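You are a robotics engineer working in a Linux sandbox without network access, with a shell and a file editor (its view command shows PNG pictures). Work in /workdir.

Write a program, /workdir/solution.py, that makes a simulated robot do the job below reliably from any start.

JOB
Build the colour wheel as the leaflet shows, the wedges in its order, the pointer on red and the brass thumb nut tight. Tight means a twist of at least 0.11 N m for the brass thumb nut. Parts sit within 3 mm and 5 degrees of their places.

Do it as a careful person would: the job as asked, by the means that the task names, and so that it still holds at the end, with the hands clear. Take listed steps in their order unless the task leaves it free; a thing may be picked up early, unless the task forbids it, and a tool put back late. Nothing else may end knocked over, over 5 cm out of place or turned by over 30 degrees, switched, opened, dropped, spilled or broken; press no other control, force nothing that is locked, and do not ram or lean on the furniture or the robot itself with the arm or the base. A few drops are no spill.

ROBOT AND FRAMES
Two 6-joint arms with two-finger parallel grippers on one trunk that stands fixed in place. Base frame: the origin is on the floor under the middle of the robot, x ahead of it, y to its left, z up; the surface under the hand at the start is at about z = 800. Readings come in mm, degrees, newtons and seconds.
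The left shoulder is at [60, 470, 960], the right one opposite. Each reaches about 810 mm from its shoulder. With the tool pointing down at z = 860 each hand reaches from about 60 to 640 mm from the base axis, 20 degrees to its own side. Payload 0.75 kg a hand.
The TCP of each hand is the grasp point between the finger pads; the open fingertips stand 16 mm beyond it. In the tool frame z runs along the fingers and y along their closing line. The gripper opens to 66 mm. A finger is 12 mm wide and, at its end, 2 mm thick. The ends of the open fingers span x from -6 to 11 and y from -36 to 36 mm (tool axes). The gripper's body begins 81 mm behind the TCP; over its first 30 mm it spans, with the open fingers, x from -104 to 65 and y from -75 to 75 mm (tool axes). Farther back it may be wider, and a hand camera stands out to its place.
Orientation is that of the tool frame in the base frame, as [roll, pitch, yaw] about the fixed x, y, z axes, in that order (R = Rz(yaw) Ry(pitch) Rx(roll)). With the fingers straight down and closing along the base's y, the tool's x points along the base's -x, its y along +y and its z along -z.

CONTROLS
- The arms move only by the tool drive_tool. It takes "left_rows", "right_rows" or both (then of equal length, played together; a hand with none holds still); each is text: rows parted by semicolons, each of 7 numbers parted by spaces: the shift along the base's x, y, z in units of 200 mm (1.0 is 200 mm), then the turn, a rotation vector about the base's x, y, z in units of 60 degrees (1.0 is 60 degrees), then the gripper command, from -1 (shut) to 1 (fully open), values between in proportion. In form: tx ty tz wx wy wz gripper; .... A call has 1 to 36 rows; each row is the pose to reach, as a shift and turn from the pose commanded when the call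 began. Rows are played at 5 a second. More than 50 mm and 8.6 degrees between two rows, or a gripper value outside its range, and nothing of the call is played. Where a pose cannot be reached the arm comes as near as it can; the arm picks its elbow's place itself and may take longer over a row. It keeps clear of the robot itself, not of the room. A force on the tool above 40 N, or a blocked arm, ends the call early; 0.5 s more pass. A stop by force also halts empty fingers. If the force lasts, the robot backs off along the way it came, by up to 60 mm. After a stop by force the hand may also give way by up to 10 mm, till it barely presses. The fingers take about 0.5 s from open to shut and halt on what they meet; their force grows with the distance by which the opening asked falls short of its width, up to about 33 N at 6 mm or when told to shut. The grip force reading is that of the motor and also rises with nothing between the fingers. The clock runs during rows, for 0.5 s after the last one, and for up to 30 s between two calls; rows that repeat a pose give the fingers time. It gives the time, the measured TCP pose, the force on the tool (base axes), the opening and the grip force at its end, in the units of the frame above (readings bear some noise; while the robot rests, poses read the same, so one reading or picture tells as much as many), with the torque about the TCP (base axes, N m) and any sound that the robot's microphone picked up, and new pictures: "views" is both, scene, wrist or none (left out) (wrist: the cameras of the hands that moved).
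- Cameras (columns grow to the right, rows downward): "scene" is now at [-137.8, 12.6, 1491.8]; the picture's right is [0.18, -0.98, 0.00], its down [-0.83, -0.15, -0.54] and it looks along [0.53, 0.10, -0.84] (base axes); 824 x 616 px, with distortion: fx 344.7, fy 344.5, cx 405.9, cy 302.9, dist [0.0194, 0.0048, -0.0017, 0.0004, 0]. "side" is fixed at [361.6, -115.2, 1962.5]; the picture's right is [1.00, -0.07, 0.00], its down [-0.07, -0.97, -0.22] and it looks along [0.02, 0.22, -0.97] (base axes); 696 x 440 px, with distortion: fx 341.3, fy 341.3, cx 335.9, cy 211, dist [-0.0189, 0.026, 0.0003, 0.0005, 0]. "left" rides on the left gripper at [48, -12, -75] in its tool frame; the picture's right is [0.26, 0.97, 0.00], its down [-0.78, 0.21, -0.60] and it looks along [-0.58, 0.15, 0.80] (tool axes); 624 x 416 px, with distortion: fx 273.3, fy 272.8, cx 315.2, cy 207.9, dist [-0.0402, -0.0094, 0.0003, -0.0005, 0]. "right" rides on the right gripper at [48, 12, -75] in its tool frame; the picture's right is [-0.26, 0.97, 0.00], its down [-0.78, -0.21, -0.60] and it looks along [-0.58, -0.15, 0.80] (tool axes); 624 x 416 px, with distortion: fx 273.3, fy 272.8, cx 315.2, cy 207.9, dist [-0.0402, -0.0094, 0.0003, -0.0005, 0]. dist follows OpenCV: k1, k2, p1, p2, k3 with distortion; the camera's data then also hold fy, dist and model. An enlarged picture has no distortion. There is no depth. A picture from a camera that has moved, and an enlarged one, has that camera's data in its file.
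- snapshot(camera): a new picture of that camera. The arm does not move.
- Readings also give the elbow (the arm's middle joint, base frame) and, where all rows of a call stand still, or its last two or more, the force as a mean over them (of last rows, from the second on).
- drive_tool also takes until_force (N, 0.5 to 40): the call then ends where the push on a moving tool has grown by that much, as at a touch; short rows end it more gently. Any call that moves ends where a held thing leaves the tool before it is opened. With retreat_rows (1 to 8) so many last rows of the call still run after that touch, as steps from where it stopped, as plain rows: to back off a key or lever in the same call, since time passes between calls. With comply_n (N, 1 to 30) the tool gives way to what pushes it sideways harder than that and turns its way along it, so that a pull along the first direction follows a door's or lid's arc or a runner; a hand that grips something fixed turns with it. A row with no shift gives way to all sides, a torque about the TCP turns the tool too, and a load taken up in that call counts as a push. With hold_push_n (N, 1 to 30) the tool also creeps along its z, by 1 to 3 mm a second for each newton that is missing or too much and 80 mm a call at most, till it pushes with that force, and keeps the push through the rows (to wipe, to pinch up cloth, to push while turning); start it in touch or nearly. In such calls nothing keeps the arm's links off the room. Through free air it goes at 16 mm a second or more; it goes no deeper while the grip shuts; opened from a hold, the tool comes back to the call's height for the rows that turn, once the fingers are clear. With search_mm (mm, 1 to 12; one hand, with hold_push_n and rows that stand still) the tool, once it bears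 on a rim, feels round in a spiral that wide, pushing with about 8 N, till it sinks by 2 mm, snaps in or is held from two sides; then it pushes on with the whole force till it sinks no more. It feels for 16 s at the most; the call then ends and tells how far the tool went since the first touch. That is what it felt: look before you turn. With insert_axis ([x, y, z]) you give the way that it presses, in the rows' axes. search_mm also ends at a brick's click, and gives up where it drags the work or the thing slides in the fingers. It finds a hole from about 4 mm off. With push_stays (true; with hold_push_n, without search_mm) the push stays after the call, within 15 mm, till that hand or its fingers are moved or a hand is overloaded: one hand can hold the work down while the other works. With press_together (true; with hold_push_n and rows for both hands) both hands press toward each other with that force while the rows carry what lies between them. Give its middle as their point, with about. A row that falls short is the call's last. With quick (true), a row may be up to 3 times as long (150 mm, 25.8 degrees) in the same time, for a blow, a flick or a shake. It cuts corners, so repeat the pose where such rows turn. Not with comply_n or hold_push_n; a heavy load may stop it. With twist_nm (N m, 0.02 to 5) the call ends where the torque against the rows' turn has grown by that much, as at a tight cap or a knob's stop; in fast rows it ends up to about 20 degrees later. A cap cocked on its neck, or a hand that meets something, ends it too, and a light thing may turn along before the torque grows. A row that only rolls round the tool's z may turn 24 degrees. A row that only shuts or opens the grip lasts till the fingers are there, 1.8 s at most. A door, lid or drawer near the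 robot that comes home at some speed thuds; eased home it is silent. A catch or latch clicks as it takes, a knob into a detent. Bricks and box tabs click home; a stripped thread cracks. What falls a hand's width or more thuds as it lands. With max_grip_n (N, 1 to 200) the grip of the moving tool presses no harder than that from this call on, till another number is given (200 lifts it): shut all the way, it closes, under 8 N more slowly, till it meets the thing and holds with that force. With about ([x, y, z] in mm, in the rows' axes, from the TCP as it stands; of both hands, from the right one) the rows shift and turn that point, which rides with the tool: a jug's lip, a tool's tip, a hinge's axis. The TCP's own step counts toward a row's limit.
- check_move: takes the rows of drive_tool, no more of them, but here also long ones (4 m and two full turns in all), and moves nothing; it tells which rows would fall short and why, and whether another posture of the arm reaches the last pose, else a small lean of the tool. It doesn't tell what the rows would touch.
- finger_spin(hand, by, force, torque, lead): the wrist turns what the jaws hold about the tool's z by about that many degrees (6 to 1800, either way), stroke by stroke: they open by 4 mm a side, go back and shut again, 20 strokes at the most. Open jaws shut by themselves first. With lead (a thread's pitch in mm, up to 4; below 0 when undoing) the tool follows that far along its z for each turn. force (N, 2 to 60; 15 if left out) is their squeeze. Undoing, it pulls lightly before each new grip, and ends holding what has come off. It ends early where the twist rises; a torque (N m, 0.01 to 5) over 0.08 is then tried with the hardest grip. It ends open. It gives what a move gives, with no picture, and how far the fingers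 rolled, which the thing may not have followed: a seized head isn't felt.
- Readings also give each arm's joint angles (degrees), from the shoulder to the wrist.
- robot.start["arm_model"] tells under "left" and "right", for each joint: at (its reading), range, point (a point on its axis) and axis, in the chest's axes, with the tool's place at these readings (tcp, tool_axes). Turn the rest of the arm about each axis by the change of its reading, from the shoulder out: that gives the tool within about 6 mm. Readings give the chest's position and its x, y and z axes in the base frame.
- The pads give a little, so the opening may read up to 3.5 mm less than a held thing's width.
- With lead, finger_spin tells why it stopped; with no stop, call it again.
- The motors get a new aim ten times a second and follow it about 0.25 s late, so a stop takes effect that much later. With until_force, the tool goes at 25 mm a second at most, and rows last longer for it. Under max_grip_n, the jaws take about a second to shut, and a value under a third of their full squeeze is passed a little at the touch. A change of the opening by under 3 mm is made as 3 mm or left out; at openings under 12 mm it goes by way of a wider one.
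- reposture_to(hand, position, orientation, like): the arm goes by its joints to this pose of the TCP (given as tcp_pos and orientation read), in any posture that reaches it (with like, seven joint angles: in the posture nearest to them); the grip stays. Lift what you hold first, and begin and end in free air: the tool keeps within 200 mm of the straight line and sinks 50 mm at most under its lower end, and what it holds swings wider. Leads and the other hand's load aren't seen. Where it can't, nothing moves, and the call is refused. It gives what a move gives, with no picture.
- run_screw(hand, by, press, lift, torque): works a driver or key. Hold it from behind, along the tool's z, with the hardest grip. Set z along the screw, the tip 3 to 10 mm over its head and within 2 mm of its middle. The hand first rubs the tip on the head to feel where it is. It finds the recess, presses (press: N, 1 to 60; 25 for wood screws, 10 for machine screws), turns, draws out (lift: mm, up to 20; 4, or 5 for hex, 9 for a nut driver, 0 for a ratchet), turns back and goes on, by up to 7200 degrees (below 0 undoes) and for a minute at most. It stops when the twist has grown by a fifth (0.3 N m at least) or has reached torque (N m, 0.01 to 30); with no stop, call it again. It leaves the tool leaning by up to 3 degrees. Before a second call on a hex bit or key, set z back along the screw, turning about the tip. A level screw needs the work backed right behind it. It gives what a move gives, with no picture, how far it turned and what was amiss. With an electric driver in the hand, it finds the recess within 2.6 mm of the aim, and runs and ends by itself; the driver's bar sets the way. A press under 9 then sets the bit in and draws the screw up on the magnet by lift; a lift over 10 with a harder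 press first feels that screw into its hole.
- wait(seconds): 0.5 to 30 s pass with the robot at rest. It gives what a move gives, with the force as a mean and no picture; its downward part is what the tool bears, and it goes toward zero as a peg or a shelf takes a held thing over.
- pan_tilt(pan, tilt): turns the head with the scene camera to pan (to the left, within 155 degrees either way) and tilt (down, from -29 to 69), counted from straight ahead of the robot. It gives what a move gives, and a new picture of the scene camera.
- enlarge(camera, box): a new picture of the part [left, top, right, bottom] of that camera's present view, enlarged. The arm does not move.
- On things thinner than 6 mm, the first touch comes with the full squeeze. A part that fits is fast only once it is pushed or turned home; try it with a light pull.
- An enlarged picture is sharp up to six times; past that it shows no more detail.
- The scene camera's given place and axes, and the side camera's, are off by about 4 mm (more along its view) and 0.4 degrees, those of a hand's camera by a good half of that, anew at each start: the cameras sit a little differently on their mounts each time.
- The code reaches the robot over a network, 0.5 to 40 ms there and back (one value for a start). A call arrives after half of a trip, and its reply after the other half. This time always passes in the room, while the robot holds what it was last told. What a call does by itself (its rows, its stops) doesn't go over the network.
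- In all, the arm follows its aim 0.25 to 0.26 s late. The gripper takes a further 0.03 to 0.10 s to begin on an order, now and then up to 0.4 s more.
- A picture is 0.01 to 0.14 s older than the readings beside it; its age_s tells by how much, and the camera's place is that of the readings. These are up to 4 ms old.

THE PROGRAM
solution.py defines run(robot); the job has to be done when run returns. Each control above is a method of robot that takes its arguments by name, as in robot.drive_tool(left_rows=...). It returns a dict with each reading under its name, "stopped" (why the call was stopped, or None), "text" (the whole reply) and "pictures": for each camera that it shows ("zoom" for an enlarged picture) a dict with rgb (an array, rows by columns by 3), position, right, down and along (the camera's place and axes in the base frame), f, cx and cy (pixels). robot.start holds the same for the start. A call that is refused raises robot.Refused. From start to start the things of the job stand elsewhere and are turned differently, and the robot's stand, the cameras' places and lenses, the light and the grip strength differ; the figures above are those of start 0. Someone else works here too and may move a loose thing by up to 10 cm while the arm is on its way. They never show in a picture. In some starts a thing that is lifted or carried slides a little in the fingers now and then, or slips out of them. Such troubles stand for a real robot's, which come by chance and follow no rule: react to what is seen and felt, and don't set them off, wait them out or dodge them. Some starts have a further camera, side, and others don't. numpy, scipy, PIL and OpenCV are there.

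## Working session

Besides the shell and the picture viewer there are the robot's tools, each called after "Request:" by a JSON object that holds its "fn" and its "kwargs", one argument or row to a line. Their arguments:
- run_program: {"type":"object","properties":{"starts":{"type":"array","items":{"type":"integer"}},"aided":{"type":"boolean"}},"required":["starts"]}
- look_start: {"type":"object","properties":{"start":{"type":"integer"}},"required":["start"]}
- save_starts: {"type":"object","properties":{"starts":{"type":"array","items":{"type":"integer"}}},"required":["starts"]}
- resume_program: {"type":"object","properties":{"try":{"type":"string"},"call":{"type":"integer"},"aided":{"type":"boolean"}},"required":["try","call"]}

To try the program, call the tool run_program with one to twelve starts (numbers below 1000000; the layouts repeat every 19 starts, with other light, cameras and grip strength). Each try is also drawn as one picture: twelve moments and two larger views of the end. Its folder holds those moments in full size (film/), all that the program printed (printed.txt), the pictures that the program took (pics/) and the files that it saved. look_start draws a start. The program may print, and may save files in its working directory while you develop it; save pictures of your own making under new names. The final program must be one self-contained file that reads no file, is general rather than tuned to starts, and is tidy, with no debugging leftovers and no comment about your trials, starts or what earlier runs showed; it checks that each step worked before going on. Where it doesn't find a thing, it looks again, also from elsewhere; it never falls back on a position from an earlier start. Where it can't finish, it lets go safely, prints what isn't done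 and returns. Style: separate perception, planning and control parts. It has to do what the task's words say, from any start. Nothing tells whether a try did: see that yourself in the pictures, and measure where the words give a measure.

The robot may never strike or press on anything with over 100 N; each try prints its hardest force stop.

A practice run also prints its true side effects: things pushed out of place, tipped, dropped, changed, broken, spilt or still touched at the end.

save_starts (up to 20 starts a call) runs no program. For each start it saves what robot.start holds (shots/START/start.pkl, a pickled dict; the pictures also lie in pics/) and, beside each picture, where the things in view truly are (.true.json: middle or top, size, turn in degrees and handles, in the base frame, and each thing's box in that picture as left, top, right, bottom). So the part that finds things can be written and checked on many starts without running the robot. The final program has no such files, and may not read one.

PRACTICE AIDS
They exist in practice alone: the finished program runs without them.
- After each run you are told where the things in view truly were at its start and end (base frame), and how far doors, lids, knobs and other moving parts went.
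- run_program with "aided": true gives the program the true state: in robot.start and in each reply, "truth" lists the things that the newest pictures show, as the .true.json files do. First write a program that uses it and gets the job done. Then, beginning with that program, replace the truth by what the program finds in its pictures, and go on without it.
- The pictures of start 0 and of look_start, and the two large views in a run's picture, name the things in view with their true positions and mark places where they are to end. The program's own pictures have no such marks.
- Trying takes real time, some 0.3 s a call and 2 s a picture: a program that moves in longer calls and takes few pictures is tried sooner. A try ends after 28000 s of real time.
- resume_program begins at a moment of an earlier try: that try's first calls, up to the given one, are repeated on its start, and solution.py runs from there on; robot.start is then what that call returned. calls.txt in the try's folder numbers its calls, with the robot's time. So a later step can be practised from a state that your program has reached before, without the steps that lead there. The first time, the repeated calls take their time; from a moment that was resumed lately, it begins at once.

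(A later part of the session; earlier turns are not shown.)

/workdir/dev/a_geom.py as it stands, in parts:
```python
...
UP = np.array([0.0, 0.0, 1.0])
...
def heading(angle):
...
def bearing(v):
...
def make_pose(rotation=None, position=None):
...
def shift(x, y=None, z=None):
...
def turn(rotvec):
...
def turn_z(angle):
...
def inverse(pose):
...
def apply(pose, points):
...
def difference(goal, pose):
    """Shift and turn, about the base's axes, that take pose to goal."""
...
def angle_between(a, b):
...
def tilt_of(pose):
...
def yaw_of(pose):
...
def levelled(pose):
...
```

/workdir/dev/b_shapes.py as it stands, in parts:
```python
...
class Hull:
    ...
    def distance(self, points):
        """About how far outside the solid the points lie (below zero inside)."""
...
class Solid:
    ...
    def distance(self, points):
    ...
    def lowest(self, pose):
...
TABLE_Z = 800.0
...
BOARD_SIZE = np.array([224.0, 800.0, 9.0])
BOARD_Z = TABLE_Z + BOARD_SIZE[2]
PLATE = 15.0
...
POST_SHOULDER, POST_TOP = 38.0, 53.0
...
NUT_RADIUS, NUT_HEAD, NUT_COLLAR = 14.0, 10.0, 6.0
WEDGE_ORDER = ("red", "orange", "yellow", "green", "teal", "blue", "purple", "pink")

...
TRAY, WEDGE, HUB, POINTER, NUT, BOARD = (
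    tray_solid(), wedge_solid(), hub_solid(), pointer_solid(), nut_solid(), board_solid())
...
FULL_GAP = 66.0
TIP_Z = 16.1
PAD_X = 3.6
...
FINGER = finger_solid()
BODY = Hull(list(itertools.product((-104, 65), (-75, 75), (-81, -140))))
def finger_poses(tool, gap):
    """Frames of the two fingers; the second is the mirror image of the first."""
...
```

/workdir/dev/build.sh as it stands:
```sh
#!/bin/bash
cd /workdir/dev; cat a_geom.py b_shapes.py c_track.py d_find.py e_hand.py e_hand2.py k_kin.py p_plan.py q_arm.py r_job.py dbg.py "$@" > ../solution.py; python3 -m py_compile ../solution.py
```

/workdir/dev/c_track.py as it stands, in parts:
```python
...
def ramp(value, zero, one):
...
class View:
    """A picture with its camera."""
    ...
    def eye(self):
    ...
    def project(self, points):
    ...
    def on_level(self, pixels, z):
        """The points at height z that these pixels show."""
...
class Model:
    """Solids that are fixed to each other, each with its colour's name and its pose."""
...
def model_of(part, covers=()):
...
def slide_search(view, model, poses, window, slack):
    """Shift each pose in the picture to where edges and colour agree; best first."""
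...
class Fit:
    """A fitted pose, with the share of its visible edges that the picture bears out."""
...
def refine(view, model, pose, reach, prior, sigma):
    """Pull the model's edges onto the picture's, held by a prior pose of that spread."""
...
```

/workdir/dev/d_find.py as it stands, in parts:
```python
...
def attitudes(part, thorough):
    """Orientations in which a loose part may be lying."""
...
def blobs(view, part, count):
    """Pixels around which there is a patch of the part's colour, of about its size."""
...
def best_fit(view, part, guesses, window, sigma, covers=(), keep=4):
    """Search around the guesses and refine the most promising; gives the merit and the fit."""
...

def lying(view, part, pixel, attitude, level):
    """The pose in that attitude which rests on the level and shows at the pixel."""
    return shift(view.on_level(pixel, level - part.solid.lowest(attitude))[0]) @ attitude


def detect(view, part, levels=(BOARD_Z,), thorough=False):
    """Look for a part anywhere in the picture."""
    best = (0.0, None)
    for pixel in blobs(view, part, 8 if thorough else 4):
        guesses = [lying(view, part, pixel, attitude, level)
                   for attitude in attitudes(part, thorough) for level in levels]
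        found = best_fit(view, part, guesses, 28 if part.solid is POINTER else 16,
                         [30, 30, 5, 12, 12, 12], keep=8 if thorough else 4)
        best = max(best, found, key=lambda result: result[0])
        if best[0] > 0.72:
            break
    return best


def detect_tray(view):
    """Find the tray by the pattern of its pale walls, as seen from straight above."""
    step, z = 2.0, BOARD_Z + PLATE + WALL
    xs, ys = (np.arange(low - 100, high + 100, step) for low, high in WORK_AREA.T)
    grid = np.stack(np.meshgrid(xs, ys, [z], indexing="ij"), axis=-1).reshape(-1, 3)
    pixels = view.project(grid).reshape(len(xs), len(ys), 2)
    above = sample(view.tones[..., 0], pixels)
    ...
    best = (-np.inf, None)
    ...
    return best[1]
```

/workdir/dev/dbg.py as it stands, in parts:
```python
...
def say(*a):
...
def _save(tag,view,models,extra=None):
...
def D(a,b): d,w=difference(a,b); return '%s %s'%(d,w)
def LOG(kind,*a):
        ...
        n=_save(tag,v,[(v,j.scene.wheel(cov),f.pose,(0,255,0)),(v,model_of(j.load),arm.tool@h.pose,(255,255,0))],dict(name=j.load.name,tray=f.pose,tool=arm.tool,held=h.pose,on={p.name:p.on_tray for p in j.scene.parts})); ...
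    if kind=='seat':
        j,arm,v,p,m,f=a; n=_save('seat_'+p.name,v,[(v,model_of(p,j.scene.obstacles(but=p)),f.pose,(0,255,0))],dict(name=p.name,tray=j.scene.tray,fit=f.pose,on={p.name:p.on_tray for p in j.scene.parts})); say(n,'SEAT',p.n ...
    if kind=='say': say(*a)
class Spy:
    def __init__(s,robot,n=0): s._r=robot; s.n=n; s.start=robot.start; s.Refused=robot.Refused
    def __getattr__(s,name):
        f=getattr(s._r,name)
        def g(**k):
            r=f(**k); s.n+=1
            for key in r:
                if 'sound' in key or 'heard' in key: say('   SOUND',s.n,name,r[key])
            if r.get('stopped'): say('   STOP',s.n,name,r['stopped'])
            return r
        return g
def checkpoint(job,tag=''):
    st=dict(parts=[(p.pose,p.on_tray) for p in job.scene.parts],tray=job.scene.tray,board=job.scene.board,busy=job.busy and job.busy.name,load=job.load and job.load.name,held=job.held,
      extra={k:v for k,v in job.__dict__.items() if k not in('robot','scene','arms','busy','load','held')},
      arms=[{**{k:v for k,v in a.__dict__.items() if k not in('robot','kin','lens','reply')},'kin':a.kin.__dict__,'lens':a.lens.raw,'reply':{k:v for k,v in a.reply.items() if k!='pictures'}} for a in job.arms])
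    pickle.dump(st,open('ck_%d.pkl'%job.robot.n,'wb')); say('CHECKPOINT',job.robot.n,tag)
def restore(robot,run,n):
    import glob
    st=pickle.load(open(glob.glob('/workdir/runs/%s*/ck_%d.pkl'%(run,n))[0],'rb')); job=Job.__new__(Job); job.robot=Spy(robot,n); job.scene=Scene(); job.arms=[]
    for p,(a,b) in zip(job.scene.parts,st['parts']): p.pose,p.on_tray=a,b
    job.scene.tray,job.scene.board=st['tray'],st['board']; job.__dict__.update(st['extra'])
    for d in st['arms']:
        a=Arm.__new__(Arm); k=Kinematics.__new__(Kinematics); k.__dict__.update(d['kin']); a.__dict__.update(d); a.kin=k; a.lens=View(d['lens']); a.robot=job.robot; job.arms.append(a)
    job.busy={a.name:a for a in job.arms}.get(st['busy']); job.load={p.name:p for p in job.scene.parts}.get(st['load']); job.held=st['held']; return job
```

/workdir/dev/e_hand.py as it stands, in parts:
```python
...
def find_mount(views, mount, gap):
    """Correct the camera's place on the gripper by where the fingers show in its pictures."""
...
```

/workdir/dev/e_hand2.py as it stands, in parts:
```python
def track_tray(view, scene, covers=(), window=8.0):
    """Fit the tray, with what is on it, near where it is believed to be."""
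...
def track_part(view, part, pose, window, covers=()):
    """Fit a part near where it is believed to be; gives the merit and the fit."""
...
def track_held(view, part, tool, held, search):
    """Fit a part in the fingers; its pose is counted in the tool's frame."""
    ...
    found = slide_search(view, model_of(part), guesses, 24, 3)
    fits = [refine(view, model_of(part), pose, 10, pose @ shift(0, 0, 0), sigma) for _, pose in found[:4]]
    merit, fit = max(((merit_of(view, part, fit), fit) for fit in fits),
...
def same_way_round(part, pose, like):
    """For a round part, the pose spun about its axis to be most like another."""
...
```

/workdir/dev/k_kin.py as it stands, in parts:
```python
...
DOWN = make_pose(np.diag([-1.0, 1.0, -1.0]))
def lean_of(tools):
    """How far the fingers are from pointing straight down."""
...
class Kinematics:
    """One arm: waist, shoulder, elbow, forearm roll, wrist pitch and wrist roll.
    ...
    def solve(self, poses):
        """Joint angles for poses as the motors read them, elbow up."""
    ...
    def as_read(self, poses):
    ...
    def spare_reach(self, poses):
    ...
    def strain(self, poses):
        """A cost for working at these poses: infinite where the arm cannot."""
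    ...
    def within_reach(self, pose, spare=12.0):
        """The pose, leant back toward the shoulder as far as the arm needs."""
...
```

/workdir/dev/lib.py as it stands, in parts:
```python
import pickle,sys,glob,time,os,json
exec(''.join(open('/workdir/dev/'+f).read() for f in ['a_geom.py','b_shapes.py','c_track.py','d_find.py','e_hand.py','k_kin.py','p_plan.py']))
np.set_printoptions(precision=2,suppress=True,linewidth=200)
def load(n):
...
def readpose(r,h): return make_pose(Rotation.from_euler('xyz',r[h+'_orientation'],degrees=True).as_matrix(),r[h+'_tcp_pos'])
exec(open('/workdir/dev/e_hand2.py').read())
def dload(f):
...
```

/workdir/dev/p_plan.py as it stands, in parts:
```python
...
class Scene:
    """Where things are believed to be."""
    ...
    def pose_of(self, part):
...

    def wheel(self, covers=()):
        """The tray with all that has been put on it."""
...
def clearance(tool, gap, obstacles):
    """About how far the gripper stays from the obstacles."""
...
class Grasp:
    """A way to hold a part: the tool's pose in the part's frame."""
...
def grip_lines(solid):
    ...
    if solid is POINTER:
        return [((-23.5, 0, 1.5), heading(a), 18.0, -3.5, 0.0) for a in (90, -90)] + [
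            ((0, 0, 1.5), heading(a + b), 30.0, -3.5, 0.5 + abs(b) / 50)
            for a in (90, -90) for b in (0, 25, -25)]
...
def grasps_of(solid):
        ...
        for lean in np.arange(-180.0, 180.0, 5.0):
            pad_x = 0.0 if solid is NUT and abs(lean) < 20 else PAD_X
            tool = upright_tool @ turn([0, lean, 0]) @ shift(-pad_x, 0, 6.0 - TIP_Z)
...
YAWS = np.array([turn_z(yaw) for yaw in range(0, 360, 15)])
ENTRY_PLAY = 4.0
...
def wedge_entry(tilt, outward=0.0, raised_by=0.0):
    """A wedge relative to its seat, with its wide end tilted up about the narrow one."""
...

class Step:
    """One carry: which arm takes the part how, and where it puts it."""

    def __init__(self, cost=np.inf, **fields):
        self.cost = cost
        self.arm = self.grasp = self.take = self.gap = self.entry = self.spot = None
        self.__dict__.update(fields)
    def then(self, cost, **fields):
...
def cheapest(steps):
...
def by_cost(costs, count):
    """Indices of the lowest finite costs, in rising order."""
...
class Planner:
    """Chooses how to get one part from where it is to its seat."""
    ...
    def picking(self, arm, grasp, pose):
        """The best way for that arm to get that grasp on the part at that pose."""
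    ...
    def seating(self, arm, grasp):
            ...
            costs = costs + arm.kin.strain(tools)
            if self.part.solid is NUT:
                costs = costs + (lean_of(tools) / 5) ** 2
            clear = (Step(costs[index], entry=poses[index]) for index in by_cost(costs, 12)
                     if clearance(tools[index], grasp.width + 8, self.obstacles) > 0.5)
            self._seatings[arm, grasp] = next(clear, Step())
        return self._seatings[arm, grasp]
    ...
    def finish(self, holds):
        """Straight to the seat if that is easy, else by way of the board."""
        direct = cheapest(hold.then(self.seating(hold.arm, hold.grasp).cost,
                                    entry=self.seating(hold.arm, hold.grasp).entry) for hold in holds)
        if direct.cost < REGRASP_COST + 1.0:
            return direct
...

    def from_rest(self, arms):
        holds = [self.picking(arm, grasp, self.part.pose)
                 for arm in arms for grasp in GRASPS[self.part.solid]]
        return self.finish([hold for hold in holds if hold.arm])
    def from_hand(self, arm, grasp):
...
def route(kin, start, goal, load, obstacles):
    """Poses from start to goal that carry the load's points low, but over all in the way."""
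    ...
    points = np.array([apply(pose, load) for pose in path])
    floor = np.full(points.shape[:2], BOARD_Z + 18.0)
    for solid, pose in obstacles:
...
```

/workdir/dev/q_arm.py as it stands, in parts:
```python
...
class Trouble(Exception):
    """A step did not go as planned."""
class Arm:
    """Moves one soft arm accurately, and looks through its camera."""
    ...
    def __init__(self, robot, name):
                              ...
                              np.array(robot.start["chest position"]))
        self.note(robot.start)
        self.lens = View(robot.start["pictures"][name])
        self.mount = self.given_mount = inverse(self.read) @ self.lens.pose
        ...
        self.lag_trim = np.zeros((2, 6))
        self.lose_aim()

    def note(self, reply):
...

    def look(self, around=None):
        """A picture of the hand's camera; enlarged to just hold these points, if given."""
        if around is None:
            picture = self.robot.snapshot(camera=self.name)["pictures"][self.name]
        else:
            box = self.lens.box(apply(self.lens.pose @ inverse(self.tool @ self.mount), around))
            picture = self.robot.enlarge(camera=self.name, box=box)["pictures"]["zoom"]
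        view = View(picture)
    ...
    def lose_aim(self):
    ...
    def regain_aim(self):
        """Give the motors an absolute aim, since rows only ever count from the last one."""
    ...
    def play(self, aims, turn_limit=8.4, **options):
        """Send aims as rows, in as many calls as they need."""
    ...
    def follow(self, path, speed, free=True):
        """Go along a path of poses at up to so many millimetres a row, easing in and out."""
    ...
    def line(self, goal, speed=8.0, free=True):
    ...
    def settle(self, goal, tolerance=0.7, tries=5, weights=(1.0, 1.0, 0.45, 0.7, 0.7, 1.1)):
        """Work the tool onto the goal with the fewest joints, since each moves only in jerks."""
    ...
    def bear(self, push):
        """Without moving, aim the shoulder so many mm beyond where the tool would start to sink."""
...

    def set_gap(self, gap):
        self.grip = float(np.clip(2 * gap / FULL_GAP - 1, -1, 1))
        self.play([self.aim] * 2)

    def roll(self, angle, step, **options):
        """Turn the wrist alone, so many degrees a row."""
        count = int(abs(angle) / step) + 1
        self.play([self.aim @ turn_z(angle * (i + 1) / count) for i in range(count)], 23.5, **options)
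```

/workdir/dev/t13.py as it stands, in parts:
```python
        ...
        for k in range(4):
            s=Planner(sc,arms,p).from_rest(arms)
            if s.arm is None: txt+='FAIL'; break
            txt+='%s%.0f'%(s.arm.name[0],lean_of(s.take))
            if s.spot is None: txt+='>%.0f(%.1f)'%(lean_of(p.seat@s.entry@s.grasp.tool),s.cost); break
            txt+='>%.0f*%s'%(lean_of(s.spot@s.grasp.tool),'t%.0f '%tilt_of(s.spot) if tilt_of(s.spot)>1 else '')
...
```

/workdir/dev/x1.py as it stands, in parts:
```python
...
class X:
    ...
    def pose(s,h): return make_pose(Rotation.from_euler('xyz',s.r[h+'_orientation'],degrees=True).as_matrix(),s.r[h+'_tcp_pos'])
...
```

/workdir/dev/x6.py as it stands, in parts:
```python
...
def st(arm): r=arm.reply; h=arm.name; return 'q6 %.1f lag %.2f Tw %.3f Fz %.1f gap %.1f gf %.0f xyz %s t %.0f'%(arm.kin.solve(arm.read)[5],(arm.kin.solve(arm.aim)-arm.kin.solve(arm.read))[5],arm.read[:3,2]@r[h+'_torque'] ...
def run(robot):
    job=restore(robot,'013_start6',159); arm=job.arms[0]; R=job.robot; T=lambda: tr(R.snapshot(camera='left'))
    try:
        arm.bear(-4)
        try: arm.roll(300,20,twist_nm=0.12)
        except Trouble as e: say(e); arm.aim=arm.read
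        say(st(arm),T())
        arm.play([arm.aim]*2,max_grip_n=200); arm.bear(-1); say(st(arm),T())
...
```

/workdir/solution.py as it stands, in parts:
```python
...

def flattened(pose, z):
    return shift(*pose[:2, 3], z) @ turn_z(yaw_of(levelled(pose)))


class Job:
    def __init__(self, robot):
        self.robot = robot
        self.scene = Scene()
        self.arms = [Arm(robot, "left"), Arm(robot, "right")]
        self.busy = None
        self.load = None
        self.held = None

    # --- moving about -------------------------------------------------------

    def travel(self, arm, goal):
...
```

```bash
cd /workdir/runs; grep -E "low|in rel|level|SEAT|plan|held" 009_start6/log.txt | cut -c1-170 | head -80; cd ../dev; python3 - <<'E'
import json,glob
for i in range(19):
    TR={}
    for f in glob.glob(f'/workdir/shots/{i}/pics/*.true.json'): TR.update({t['name']:t for t in json.load(open(f))['things']})
    b=TR['colour wheel base']; w=TR.get('colour wheel work board')
    print(i,b['centre'],b['yaw'],w and (w['centre'],w['yaw']),[n for n in TR if 'wedge' not in n and n not in('colour wheel base','colour wheel work board','grey hub','white pointer','brass thumb nut')])
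print(TR['red wedge'])
E
```

```text
survey yellow 0.92 [363.6 297.8 822.1] 2
== plan red right 0.5 take lean 9 gap 65 seat
5 held 0.97/0.97 55 [ 2.  -0.6 14.7] [-0.7 -0.6 -0.5] [ 1.5  4.  -0.1] gap 45.8
== plan red right 0.8  seat
7 held 0.89/0.89 50 [ 1.9 -0.6 14.7] [-0.1 -0.  -0. ] [0.8 0.2 0.2] gap 45.8
9 held 0.88/0.88 49 [ 2.  -0.5 14.5] [ 0.1  0.1 -0.2] [0.1 0.1 0. ] gap 45.8
10 low rel [ 2.2 -0.6  3.6] [ 2.1 -8.7  0.6] traymove [-0.1  0.1 -0.5] 0.92 0.80 F [7.8, 11.8, 9.2]
11 in rel [-1.7 -0.3  3.5] [ 1.6 -8.9  0.7] traymove [-0.5 -0.2 -0.3] 0.94 0.81 F [17.0, 22.0, -0.6]
12 level rel [-0.8  0.4  1. ] [-0.6 -1.7  0.2] traymove [ 0.1 -0.2 -0.9] 0.95 0.88 F [-16.6, -23.5, 0.3]
14 SEAT red 0.90/0.90 [-1.  -0.6 -0.4] [-1.6  1.6 -0.5]
== plan orange left 1.0 take lean 10 gap 65 seat
17 held 0.97/0.97 43 [ 2.5  0.6 15.5] [-0.1  0.6  0.2] [-2.3 -2.  -0.1] gap 45.8
== plan orange left 0.5  seat
19 held 0.93/0.93 41 [ 3.2  0.7 14.8] [ 0.6  0.1 -0.7] [-1.  -0.3 -0.6] gap 45.8
21 held 0.90/0.90 40 [ 3.1  0.8 14.6] [-0.1  0.1 -0.1] [-0.6  0.7 -0. ] gap 45.8
22 low rel [2.5 1.  5.6] [-0.2 -9.4 -0.4] traymove [ 0.1  0.3 -0.1] 0.76 0.90 F [0.5, -1.2, 5.7]
23 in rel [-0.9  0.4  5.1] [ 1.7 -8.4 -0.2] traymove [0.4 0.1 0.3] 0.83 0.96 F [16.3, -19.2, -2.2]
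24 level rel [-0.   0.6  2.4] [ 1.2 -1.3 -0.1] traymove [-0.2 -0.1 -0.1] 0.79 0.93 F [-17.1, 19.1, -2.2]
26 SEAT orange 0.98/0.98 [-0.8  0.5  1. ] [ 0.8 -0.2 -0.1]
== plan yellow left 0.2 take lean 7 gap 65 seat
27 part yellow 0.98/0.98 [358.6 297.1 819.2] tilt 3.6 [-5.1 -0.7 -2.9] [-1.4  3.7 -0.8]
28 part yellow 0.79/0.79 [359.2 297.1 817.5] tilt 2.0 [ 0.6  0.  -1.7] [-1.3 -1.6 -0. ]
29 held 0.89/0.89 66 [ 3.4  0.4 13.8] [ 0.3  0.4 -1.2] [-1.3 -1.9  0.4] gap 46.2
== plan yellow left 0.2  seat
31 held 0.78/0.78 58 [ 3.5  0.5 12.4] [ 0.1  0.1 -1.3] [ 0.2  4.7 -0.5] gap 45.8
33 held 0.86/0.86 64 [ 3.  -0.  12.8] [-0.5 -0.5  0.4] [-3.   0.9 -1. ] gap 45.8
34 low rel [ 2.  -0.2  8.1] [ 0.5 -9.1  0.1] traymove [-0.1 -0.1 -0.3] 0.92 0.91 F [-1.6, 2.9, -4.9]
35 in rel [-1.2  0.5  6.4] [ 0.4 -9.4  0.3] traymove [ 0.  -0.  -0.3] 0.86 0.92 F [14.4, -25.6, -1.0]
36 level rel [-0.8  0.4  5.1] [ 0.7 -6.9  0.4] traymove [ 0.   0.1 -0.5] 0.89 0.94 F [-7.1, 15.0, 0.2]
38 SEAT yellow 0.94/0.94 [-0.2 -0.6 -1.5] [-0.2  0.2 -0.3]
== plan green right 0.1 take lean 1 gap 65 seat
41 held 0.90/0.90 66 [ 2.9 -0.6 12.5] [-0.7 -0.6 -2.1] [-0.3 -2.6  0.1] gap 45.8
== plan green right 0.1  seat
43 held 0.95/0.95 69 [ 2.9 -0.5 12.6] [0.  0.1 0.1] [-0.7  2.2 -0.3] gap 45.8
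45 held 0.94/0.94 68 [ 3.  -0.4 12.6] [ 0.1  0.1 -0.1] [ 0.1 -0.1  0.1] gap 45.8
46 low rel [3.3 0.3 3.1] [-0.1 -8.  -0.4] traymove [-0.1  0.1 -0.5] 0.78 0.94 F [-0.9, -2.9, 5.5]
47 in rel [-1.8  0.1  3.5] [-0.1 -8.5 -0.1] traymove [ 0.  -0.3 -0.5] 0.80 0.94 F [-11.9, -21.1, 0.4]
48 level rel [-0.7  0.1 -0.1] [-1.3 -1.  -0. ] traymove [-0.5 -0.1  1.1] 0.80 0.90 F [8.5, 15.6, -2.7]
50 SEAT green 0.94/0.94 [-0.7 -0.7 -0.6] [ 1.1 -0.1  0.1]
== plan teal left 0.1 take lean 0 gap 65 seat
53 held 0.92/0.92 69 [ 4.   0.5 12.4] [ 0.4  0.5 -2.2] [ 0.  -1.1  0.8] gap 46.2
== plan teal left 0.8  seat
55 held 0.81/0.81 61 [ 4.1  0.1 12. ] [ 0.1 -0.4 -0.4] [-0.4  2.5 -0.4] gap 46.2
57 held 0.89/0.89 66 [ 4.  -0.1 12. ] [-0.1 -0.2 -0. ] [-0.9 -0.  -0.4] gap 45.8
58 low rel [3.2 0.3 4.5] [-1.4 -3.3 -0.5] traymove [0.1 0.  0.2] 0.87 0.90 F [2.6, -2.5, 8.2]
59 in rel [-0.7  0.3  2.7] [-1.7 -4.6  0.4] traymove [0.2 0.3 0.4] 0.97 0.84 F [-8.4, 11.9, 0.6]
60 level rel [-0.5  0.5  1.5] [-1.7  1.  -0.4] traymove [-0.   0.2  0.1] 0.90 0.88 F [8.6, -16.6, -3.3]
62 SEAT teal 0.85/0.85 [-0.6  0.5  0.4] [-3.4  3.3 -0.7]
== plan blue right 0.4 take lean 12 gap 65 seat
65 held 0.99/0.99 71 [ 4.5 -0.3 14.6] [ 0.  -0.3 -0.7] [-0.2 -0.2  0.2] gap 45.8
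== plan blue right 0.2  seat
67 held 0.80/0.80 58 [ 4.7 -0.6 13.7] [ 0.1 -0.3 -0.9] [-0.1  1.  -0.3] gap 45.8
69 held 0.86/0.86 63 [ 4.8 -0.5 13.4] [ 0.1  0.  -0.4] [-0.3  0.9 -0. ] gap 45.8
70 low rel [ 3.5 -0.4  6.5] [ 0.1 -8.5  0.3] traymove [-0.3 -0.1  0.4] 0.86 0.85 F [-5.3, -8.8, 0.8]
71 in rel [ 0.4 -1.7  3.4] [-3.1 -9.1  2.3] traymove [-0.6 -0.1  0.5] 0.86 0.72 F [9.2, 20.0, -0.9]
72 level rel [ 0.  -4.2 -3.6] [-7.6  1.5 -1.3] traymove [-0.4  0.6  1.2] 0.89 0.70 F [-8.4, -20.0, 1.2]
74 SEAT blue 0.97/0.97 [-0.3 -0.2 -0.2] [-1.9  0.4 -0.1]
== plan purple left 0.1 take lean 1 gap 65 seat
77 held 0.97/0.97 72 [ 2.9  0.6 15.1] [-0.7  0.6  0.5] [-1.2 -0.1 -0.1] gap 45.8
== plan purple left 0.1  seat
79 held 0.86/0.86 64 [ 2.9  0.4 14.1] [ 0.  -0.1 -1. ] [-0.2  2.1 -0.3] gap 45.8
81 held 0.83/0.83 62 [ 3.   0.4 14.2] [ 0.  -0.   0.1] [ 0.4  0.2 -0. ] gap 45.8
82 low rel [4.2 0.4 4.9] [ 0.  -7.2 -0.2] traymove [ 0.2 -0.2  0.3] 0.95 0.77 F [-0.8, 0.9, 5.5]
83 in rel [-1.  -0.6  4.9] [  1.8 -11.7   1.3] traymove [ 0.4 -0.4  0.3] 0.95 0.77 F [-12.2, 16.8, 1.3]
84 level rel [-0.7 -0.9 -0.4] [-2.7  0.5 -0.6] traymove [ 0.7 -0.3  0.6] 0.91 0.84 F [8.6, -10.8, 0.0]
86 SEAT purple 0.93/0.93 [-0.7  0.  -0. ] [-1.5  0.8 -0.3]
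== plan pink right 3.1 take lean 0 gap 65 spot [ 288.6 -127.   820. ] tilt 0
89 held 0.83/0.83 60 [ 2.4 -0.5 12.2] [-1.2 -0.5 -2.4] [-0.2 -1.5 -0.2] gap 45.8
== plan pink right 3.1  spot [ 288.6 -127.   820. ] tilt 0
== plan pink left 1.1 take lean 20 gap 65 seat
92 held 0.92/0.92 69 [ 7.2  0.5 17.6] [1.6 0.5 2. ] [0.9 0.2 0.4] gap 45.8
== plan pink left 0.5  seat
94 held 0.84/0.84 63 [ 7.4  0.1 16.6] [ 0.1 -0.3 -0.9] [0.7 0.8 0. ] gap 45.8
0 [407.0, 76.0, 843.0] -90.0 ([407.0, 76.0, 804.0], -90.0) []
1 [516.0, -130.0, 843.0] -90.0 ([516.0, -130.0, 804.0], -90.0) []
2 [416.0, -80.0, 843.0] -90.0 ([416.0, -80.0, 804.0], -90.0) []
3 [402.0, -78.0, 843.0] -89.0 ([366.0, -80.0, 804.0], -90.0) []
4 [516.0, -30.0, 843.0] -90.0 ([516.0, -30.0, 804.0], -90.0) []
5 [466.0, 70.0, 843.0] -90.0 ([466.0, 70.0, 804.0], -90.0) []
6 [366.0, 20.0, 843.0] -90.0 ([366.0, 20.0, 804.0], -90.0) []
7 [316.0, -80.0, 843.0] -90.0 ([316.0, -80.0, 804.0], -90.0) []
8 [465.0, 60.0, 843.0] -90.0 ([465.0, 60.0, 804.0], -90.0) []
9 [466.0, -30.0, 843.0] -90.0 ([466.0, -30.0, 804.0], -90.0) []
10 [417.0, -135.0, 843.0] -89.0 ([417.0, -135.0, 804.0], -89.0) []
11 [466.0, -130.0, 843.0] -90.0 ([466.0, -130.0, 804.0], -90.0) []
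12 [466.0, -30.0, 843.0] -90.0 ([466.0, -30.0, 804.0], -90.0) []
13 [516.0, -30.0, 843.0] -90.0 ([516.0, -30.0, 804.0], -90.0) []
14 [416.0, -30.0, 843.0] -90.0 ([416.0, -30.0, 804.0], -90.0) []
15 [466.0, -80.0, 843.0] -90.0 ([466.0, -80.0, 804.0], -90.0) []
16 [466.0, 20.0, 843.0] -90.0 ([466.0, 20.0, 804.0], -90.0) []
17 [316.0, -30.0, 843.0] -90.0 ([316.0, -30.0, 804.0], -90.0) []
18 [366.0, 70.0, 843.0] -90.0 ([366.0, 70.0, 804.0], -90.0) []
{'name': 'red wedge', 'centre': [495.0, -148.0, 818.0], 'size': [47.0, 70.0, 22.0], 'yaw': -140.0, 'tilt': 5, 'foot_top_z': [804.0, 833.0]}
```

```bash
cd /workdir/dev; python3 - <<'E'
import cv2,numpy as np
ims=[]
for i in range(8,19):
    im=cv2.imread(f'/workdir/shots/{i}/pics/000_scene.png'); 
    im=im[130:500,100:720]; im=cv2.resize(im,None,fx=.8,fy=.8,interpolation=cv2.INTER_AREA); cv2.putText(im,str(i),(4,20),0,.7,(0,255,255),2); ims.append(im)
ims.append(ims[0]*0)
cv2.imwrite('/workdir/v/m.png',np.vstack([np.hstack(ims[i:i+3]) for i in range(0,12,3)]))
E
```

```text
(no output)
```

View /workdir/v/m.png

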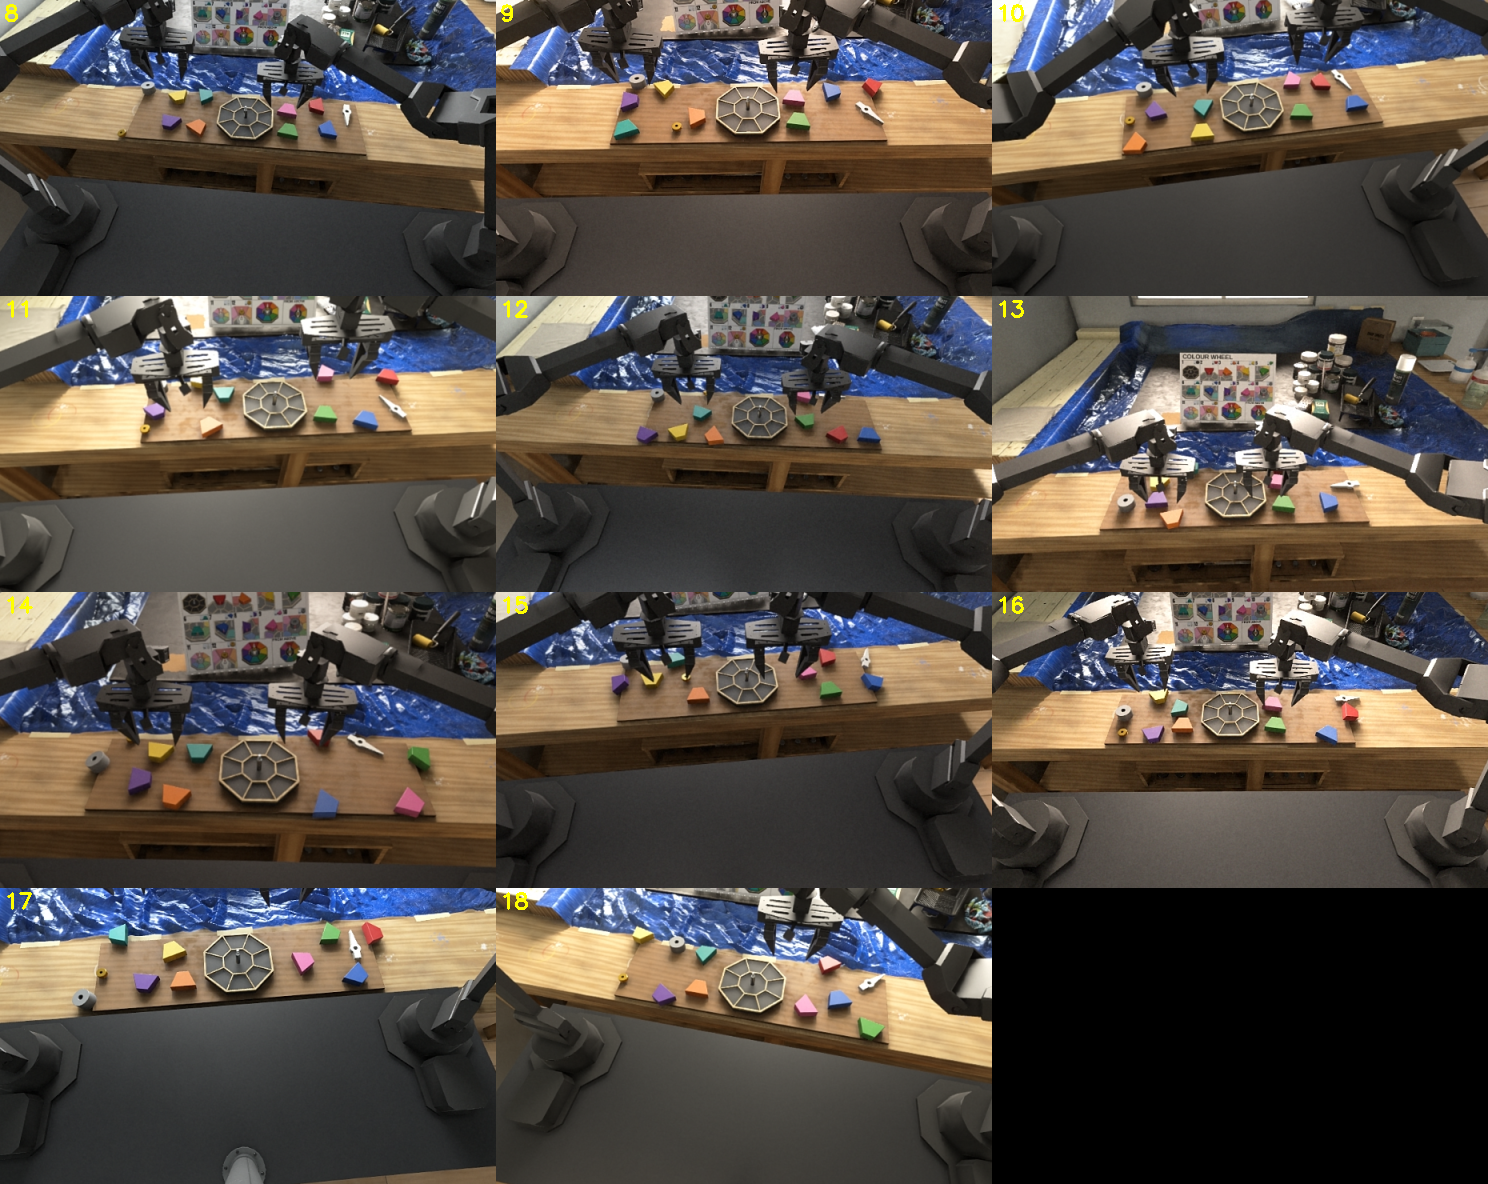

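```bash
cd /workdir/dev; mkdir -p old; cp *.py old/; python3 - <<'E'
import re
s=open('d_find.py').read()
a=s.index("def lying("); b=s.index("def detect_tray")
s=s[:a]+'''def lying(view, part, pixel, attitude, level):
    """The pose in that attitude which rests on the level and shows at the pixel."""
    return shift(view.on_level(pixel, level - part.solid.lowest(attitude))[0]) @ attitude


def detect(view, part, scene, thorough=False):
    """Look for a part anywhere in the picture; gives the merit and the fit."""
    best = (0.0, None)
    for pixel in blobs(view, part, 6 if thorough else 4):
        level = BOARD_Z
        for _ in range(2):
            level = scene.level_at(view.on_level(pixel, level + 10)[0])
        guesses = [lying(view, part, pixel, attitude, level) for attitude in attitudes(part, thorough)]
        found = best_fit(view, part, guesses, 28 if part.solid is POINTER else 16,
                         [30, 30, 5, 12, 12, 12], keep=8 if thorough else 4)
        best = max(best, found, key=lambda result: result[0])
        if best[0] > 0.72:
            break
    return best


'''+s[b:]+'''def flattened(pose, z):
    return shift(*pose[:2, 3], z) @ turn_z(yaw_of(levelled(pose)))


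def fit_flat(view, model, pose, window, turns):
    """Fit something that lies flat at a known height, anywhere in a window around a pose."""
    scale, z = view.scale(pose[:3, 3]), pose[2, 3]
    found = slide_search(view, model, [pose @ turn_z(yaw) for yaw in turns], int(window * scale) + 1, 2)
    guesses = [shift(view.on_level(view.project(guess[:3, 3]), z)[0] - guess[:3, 3]) @ guess
               for _, guess in found[:3]]
    fits = [refine(view, model, guess, 9, guess, [9, 9, 2, 1, 1, 5]) for guess in guesses]
    return max(fits, key=lambda fit: fit.support, default=Fit(pose))


'''
open('d_find.py','w').write(s)

s=open('e_hand2.py').read()
s=s.replace("refine(view, model_of(part), pose, 10, pose @ shift(0, 0, 0), sigma)","refine(view, model_of(part), pose, 10, pose, sigma)")
s=s.rstrip()+'''


def misfit(view, part, pose, like):
    """By how many mm, across the line of sight, two poses of a part differ at the most."""
    points = np.zeros((1, 3)) if part.round else part.solid.corners
    gaps = view.project(apply(pose, points)) - view.project(apply(like, points))
    return np.linalg.norm(gaps, axis=1).max() / view.scale(like[:3, 3])


def seen_on_tray(view, scene, part, tray):
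    """A part's pose on the tray if it is in its place, else None.

    The pointer may be turned in its place, and the nut may stand higher on the thread.
    """
    covers = [(TRAY, tray)] + [(other.solid, tray @ other.on_tray) for other in scene.parts
                               if other is not part and other.on_tray is not None]
    places, window, sigma = [part.seat], 5.0, [4, 4, 3, 4, 4, 4]
    if part.solid is POINTER:
        places, window, sigma = [turn_z(yaw) @ part.seat for yaw in range(0, 360, 4)], 2.5, [2, 2, 2, 2, 2, 6]
    elif part.solid is NUT:
        places, window, sigma = [shift(0, 0, z) @ part.seat for z in (0, 3, 6, 9)], 2.0, [1, 1, 4, 1, 1, 1]
    merit, fit = best_fit(view, part, [tray @ place for place in places], window, sigma, covers)
    found, place = inverse(tray) @ fit.pose, part.seat
    if part.solid is POINTER:
        place = turn_z(yaw_of(found)) @ part.seat
    elif part.solid is NUT:
        place = shift(0, 0, np.clip(found[2, 3] - part.seat[2, 3], 0.0, THREAD_LENGTH + 2)) @ part.seat
    off = misfit(view, part, fit.pose, tray @ place)
    LOG("seat", view, scene, part, tray, covers, merit, fit, off)
    near = off < (2.4 if part.solid is WEDGE else 3.5) and abs(found[2, 3] - place[2, 3]) < 5.0
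    return place if merit > 0.4 and near else None


'''
open('e_hand2.py','w').write(s)

s=open('b_shapes.py').read()
s=s.replace("WEDGE_ORDER =","NUT_PITCH, THREAD_LENGTH = 1.25, 8.0\nWEDGE_ORDER =")
open('b_shapes.py','w').write(s)

s=open('p_plan.py').read()
s=s.replace('''    def wheel(self, covers=()):''','''    def level_at(self, point):
        """Height of what a loose thing at that place would lie on."""
        solids = [(BOARD.hulls[0], self.board), (TRAY.hulls[0], self.tray)]
        solids += [(part.solid.hulls[0], self.pose_of(part)) for part in self.parts
                   if part.on_tray is not None]
        return max([TABLE_Z] + [apply(pose, hull.corners)[:, 2].max() for hull, pose in solids
                                if hull.distance(apply(inverse(pose), [*point[:2], pose[2, 3]])) < 0])

    def wheel(self, covers=()):''')
s=s.replace('''        return [((-23.5, 0, 1.5), heading(a), 18.0, -3.5, 0.0) for a in (90, -90)] + [
            ((0, 0, 1.5), heading(a + b), 30.0, -3.5, 0.5 + abs(b) / 50)''','''        return [((-23.5, 0, 1.5), heading(a), 18.0, -3.5, 0.6 * (a > 0)) for a in (90, -90)] + [
            ((0, 0, 1.5), heading(a + b), 30.0, -3.5, 0.5 + abs(b) / 50)''')
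s=s.replace("pad_x = 0.0 if solid is NUT and abs(lean) < 20 else PAD_X","pad_x = 2.5 if solid is NUT else PAD_X")
s=s.replace("self.arm = self.grasp = self.take = self.gap = self.entry = self.spot = None","self.arm = self.grasp = self.take = self.gap = self.entry = self.sweep = self.spot = None")
s=s.replace('''            if self.part.solid is NUT:
                costs = costs + (lean_of(tools) / 5) ** 2
            clear = (Step(costs[index], entry=poses[index]) for index in by_cost(costs, 12)
                     if clearance(tools[index], grasp.width + 8, self.obstacles) > 0.5)
''','''            sweeps = np.zeros(len(costs))
            if self.part.solid is NUT:
                sweeps = clockwise_room(np.isfinite(costs))
                costs = costs * 0.3 + (lean_of(tools) / 20) ** 2 + 6 * ramp(sweeps, 150, 0) ** 2
            clear = (Step(costs[index], entry=poses[index], sweep=sweeps[index])
                     for index in by_cost(costs, 12)
                     if clearance(tools[index], grasp.width + 8, self.obstacles) > 0.5)
''')
s=s.replace('''class Step:
''','''def clockwise_room(possible):
    """From each of the YAWS, how far one can turn clockwise through the possible ones."""
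    runs = np.cumprod([np.roll(possible, steps) for steps in range(14)], axis=0).sum(axis=0)
    return np.maximum(runs - 1, 0) * 360.0 / len(YAWS)


class Step:
''')
s=s.replace('''        direct = cheapest(hold.then(self.seating(hold.arm, hold.grasp).cost,
                                    entry=self.seating(hold.arm, hold.grasp).entry) for hold in holds)
''','''        seatings = [self.seating(hold.arm, hold.grasp) for hold in holds]
        direct = cheapest(hold.then(seating.cost, entry=seating.entry, sweep=seating.sweep)
                          for hold, seating in zip(holds, seatings))
''')
s=s.replace("floor = np.full(points.shape[:2], BOARD_Z + 18.0)","floor = np.full(points.shape[:2], BOARD_Z + 32.0)")
s=s.rstrip()+'''


def upright_over(kin, point, wrist, spare=14.0):
    """The tool with its origin at a point, as upright as the arm can be there, at that wrist roll."""
    raised_tool = kin.within_reach(shift(point + 16 * UP) @ DOWN, spare)
    tool = make_pose(raised_tool[:3, :3], point)
    return tool @ turn_z(wrist - kin.solve(kin.as_read(tool))[5])


'''
open('p_plan.py','w').write(s)

s=open('q_arm.py').read()
s=s.replace('''                self.lose_aim()
                raise Trouble(f"the {self.name} arm stopped early''','''                self.aim, self.aim_known = self.read, False
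                raise Trouble(f"the {self.name} arm stopped early''')
s=s.replace('''    def set_gap(self, gap):
        self.grip = float(np.clip(2 * gap / FULL_GAP - 1, -1, 1))
        self.play([self.aim] * 2)
''','''    def set_gap(self, gap):
        self.grip = float(np.clip(2 * gap / FULL_GAP - 1, -1, 1))
        self.play([self.aim] * 2)

    def shut(self, force=200):
        self.grip = -1.0
        self.play([self.aim] * 2, max_grip_n=force)

    def rise(self, height):
        self.line(self.kin.within_reach(shift(height * UP) @ self.tool, 9.0))
''')
s=s.rstrip()+'''

    def roll_to(self, wrist):
        self.roll(wrist - self.kin.solve(self.aim)[5], 23)

    def wind(self, angle, twist):
        """Roll until the twist has grown by so much; tells whether it has."""
        try:
            self.roll(angle, 20, twist_nm=twist)
        except Trouble:
            if "torque" not in str(self.reply["stopped"]):
                raise
            return True
        return False

    def twist(self):
        """The torque with which the wrist, at rest, presses clockwise."""
        readings = []
        for _ in range(2):
            self.play([self.aim] * 2)
            readings.append(-self.read[:3, 2] @ self.reply[self.name + "_torque"])
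        LOG("twist", self, readings)
        return np.mean(readings)


'''
open('q_arm.py','w').write(s)
E
cat > r_job.py <<'E'
# =============================================================================
# Control: going to look
# =============================================================================

class Station:
    """The robot at the bench: moves one arm at a time, and keeps the scene up to date."""

    def __init__(self, robot):
        self.robot = robot
        self.scene = Scene()
        self.arms = [Arm(robot, "left"), Arm(robot, "right")]
        self.busy = None
        self.load = self.held = None
        self.calibrated = []

    def travel(self, arm, goal):
        if self.busy is not arm:
            self.park()
        self.busy = arm
        points = [apply(finger, FINGER.corners) for finger in finger_poses(np.eye(4), arm.gap)]
        points.append(BODY.corners)
        if self.load:
            points.append(apply(self.held, self.load.solid.corners))
        obstacles = [] if self.scene.tray is None else self.scene.obstacles(but=self.load)
        goal = arm.kin.within_reach(goal, 9.0)
        arm.follow(route(arm.kin, arm.tool, goal, np.vstack(points), obstacles), 30.0)

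    def park(self):
        """Take the working arm out of the way of the head and the other arm."""
        if self.busy:
            self.travel(self.busy, shift(260, 520 * self.busy.side, 1090) @ DOWN)
        if not self.load:
            self.busy = None

    def look_from_above(self, arm, point, height):
        toward = bearing(point - arm.kin.shoulder)
        self.travel(arm, shift(point - height / 2 * heading(toward) + height * UP) @ turn_z(toward) @ DOWN)
        return arm.look()

    # --- with the head ------------------------------------------------------

    def look_ahead(self, pan=0):
        self.park()
        return View(self.robot.pan_tilt(pan=pan, tilt=50)["pictures"]["scene"])

    def zoom(self, head, middle, half_size):
        corners = [middle + np.multiply(half_size, signs) for signs in itertools.product((-1, 1), repeat=3)]
        return View(self.robot.enlarge(camera="scene", box=head.box(corners))["pictures"]["zoom"])

    def tray_guesses(self, head):
        if self.scene.tray is not None:
            yield self.scene.tray
        yield detect_tray(head)
        if self.scene.tray is not None:
            view = self.zoom(head, self.scene.tray[:3, 3], (220, 220, 0))
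            yield fit_flat(view, self.scene.wheel(), self.scene.tray, 120, range(-40, 41, 5)).pose

    def find_tray(self):
        """Find the tray with the head; gives the whole view, a close one and the tray's pose in it."""
        for pan in (0, 20, -20):
            head = self.look_ahead(pan)
            for guess in self.tray_guesses(head):
                view = self.zoom(head, guess[:3, 3] + 15 * UP, (115, 115, 15))
                fit = fit_flat(view, self.scene.wheel(), guess, 20, range(-15, 16, 3))
                LOG("wheel", self, view, fit)
                if fit.support > 0.55:
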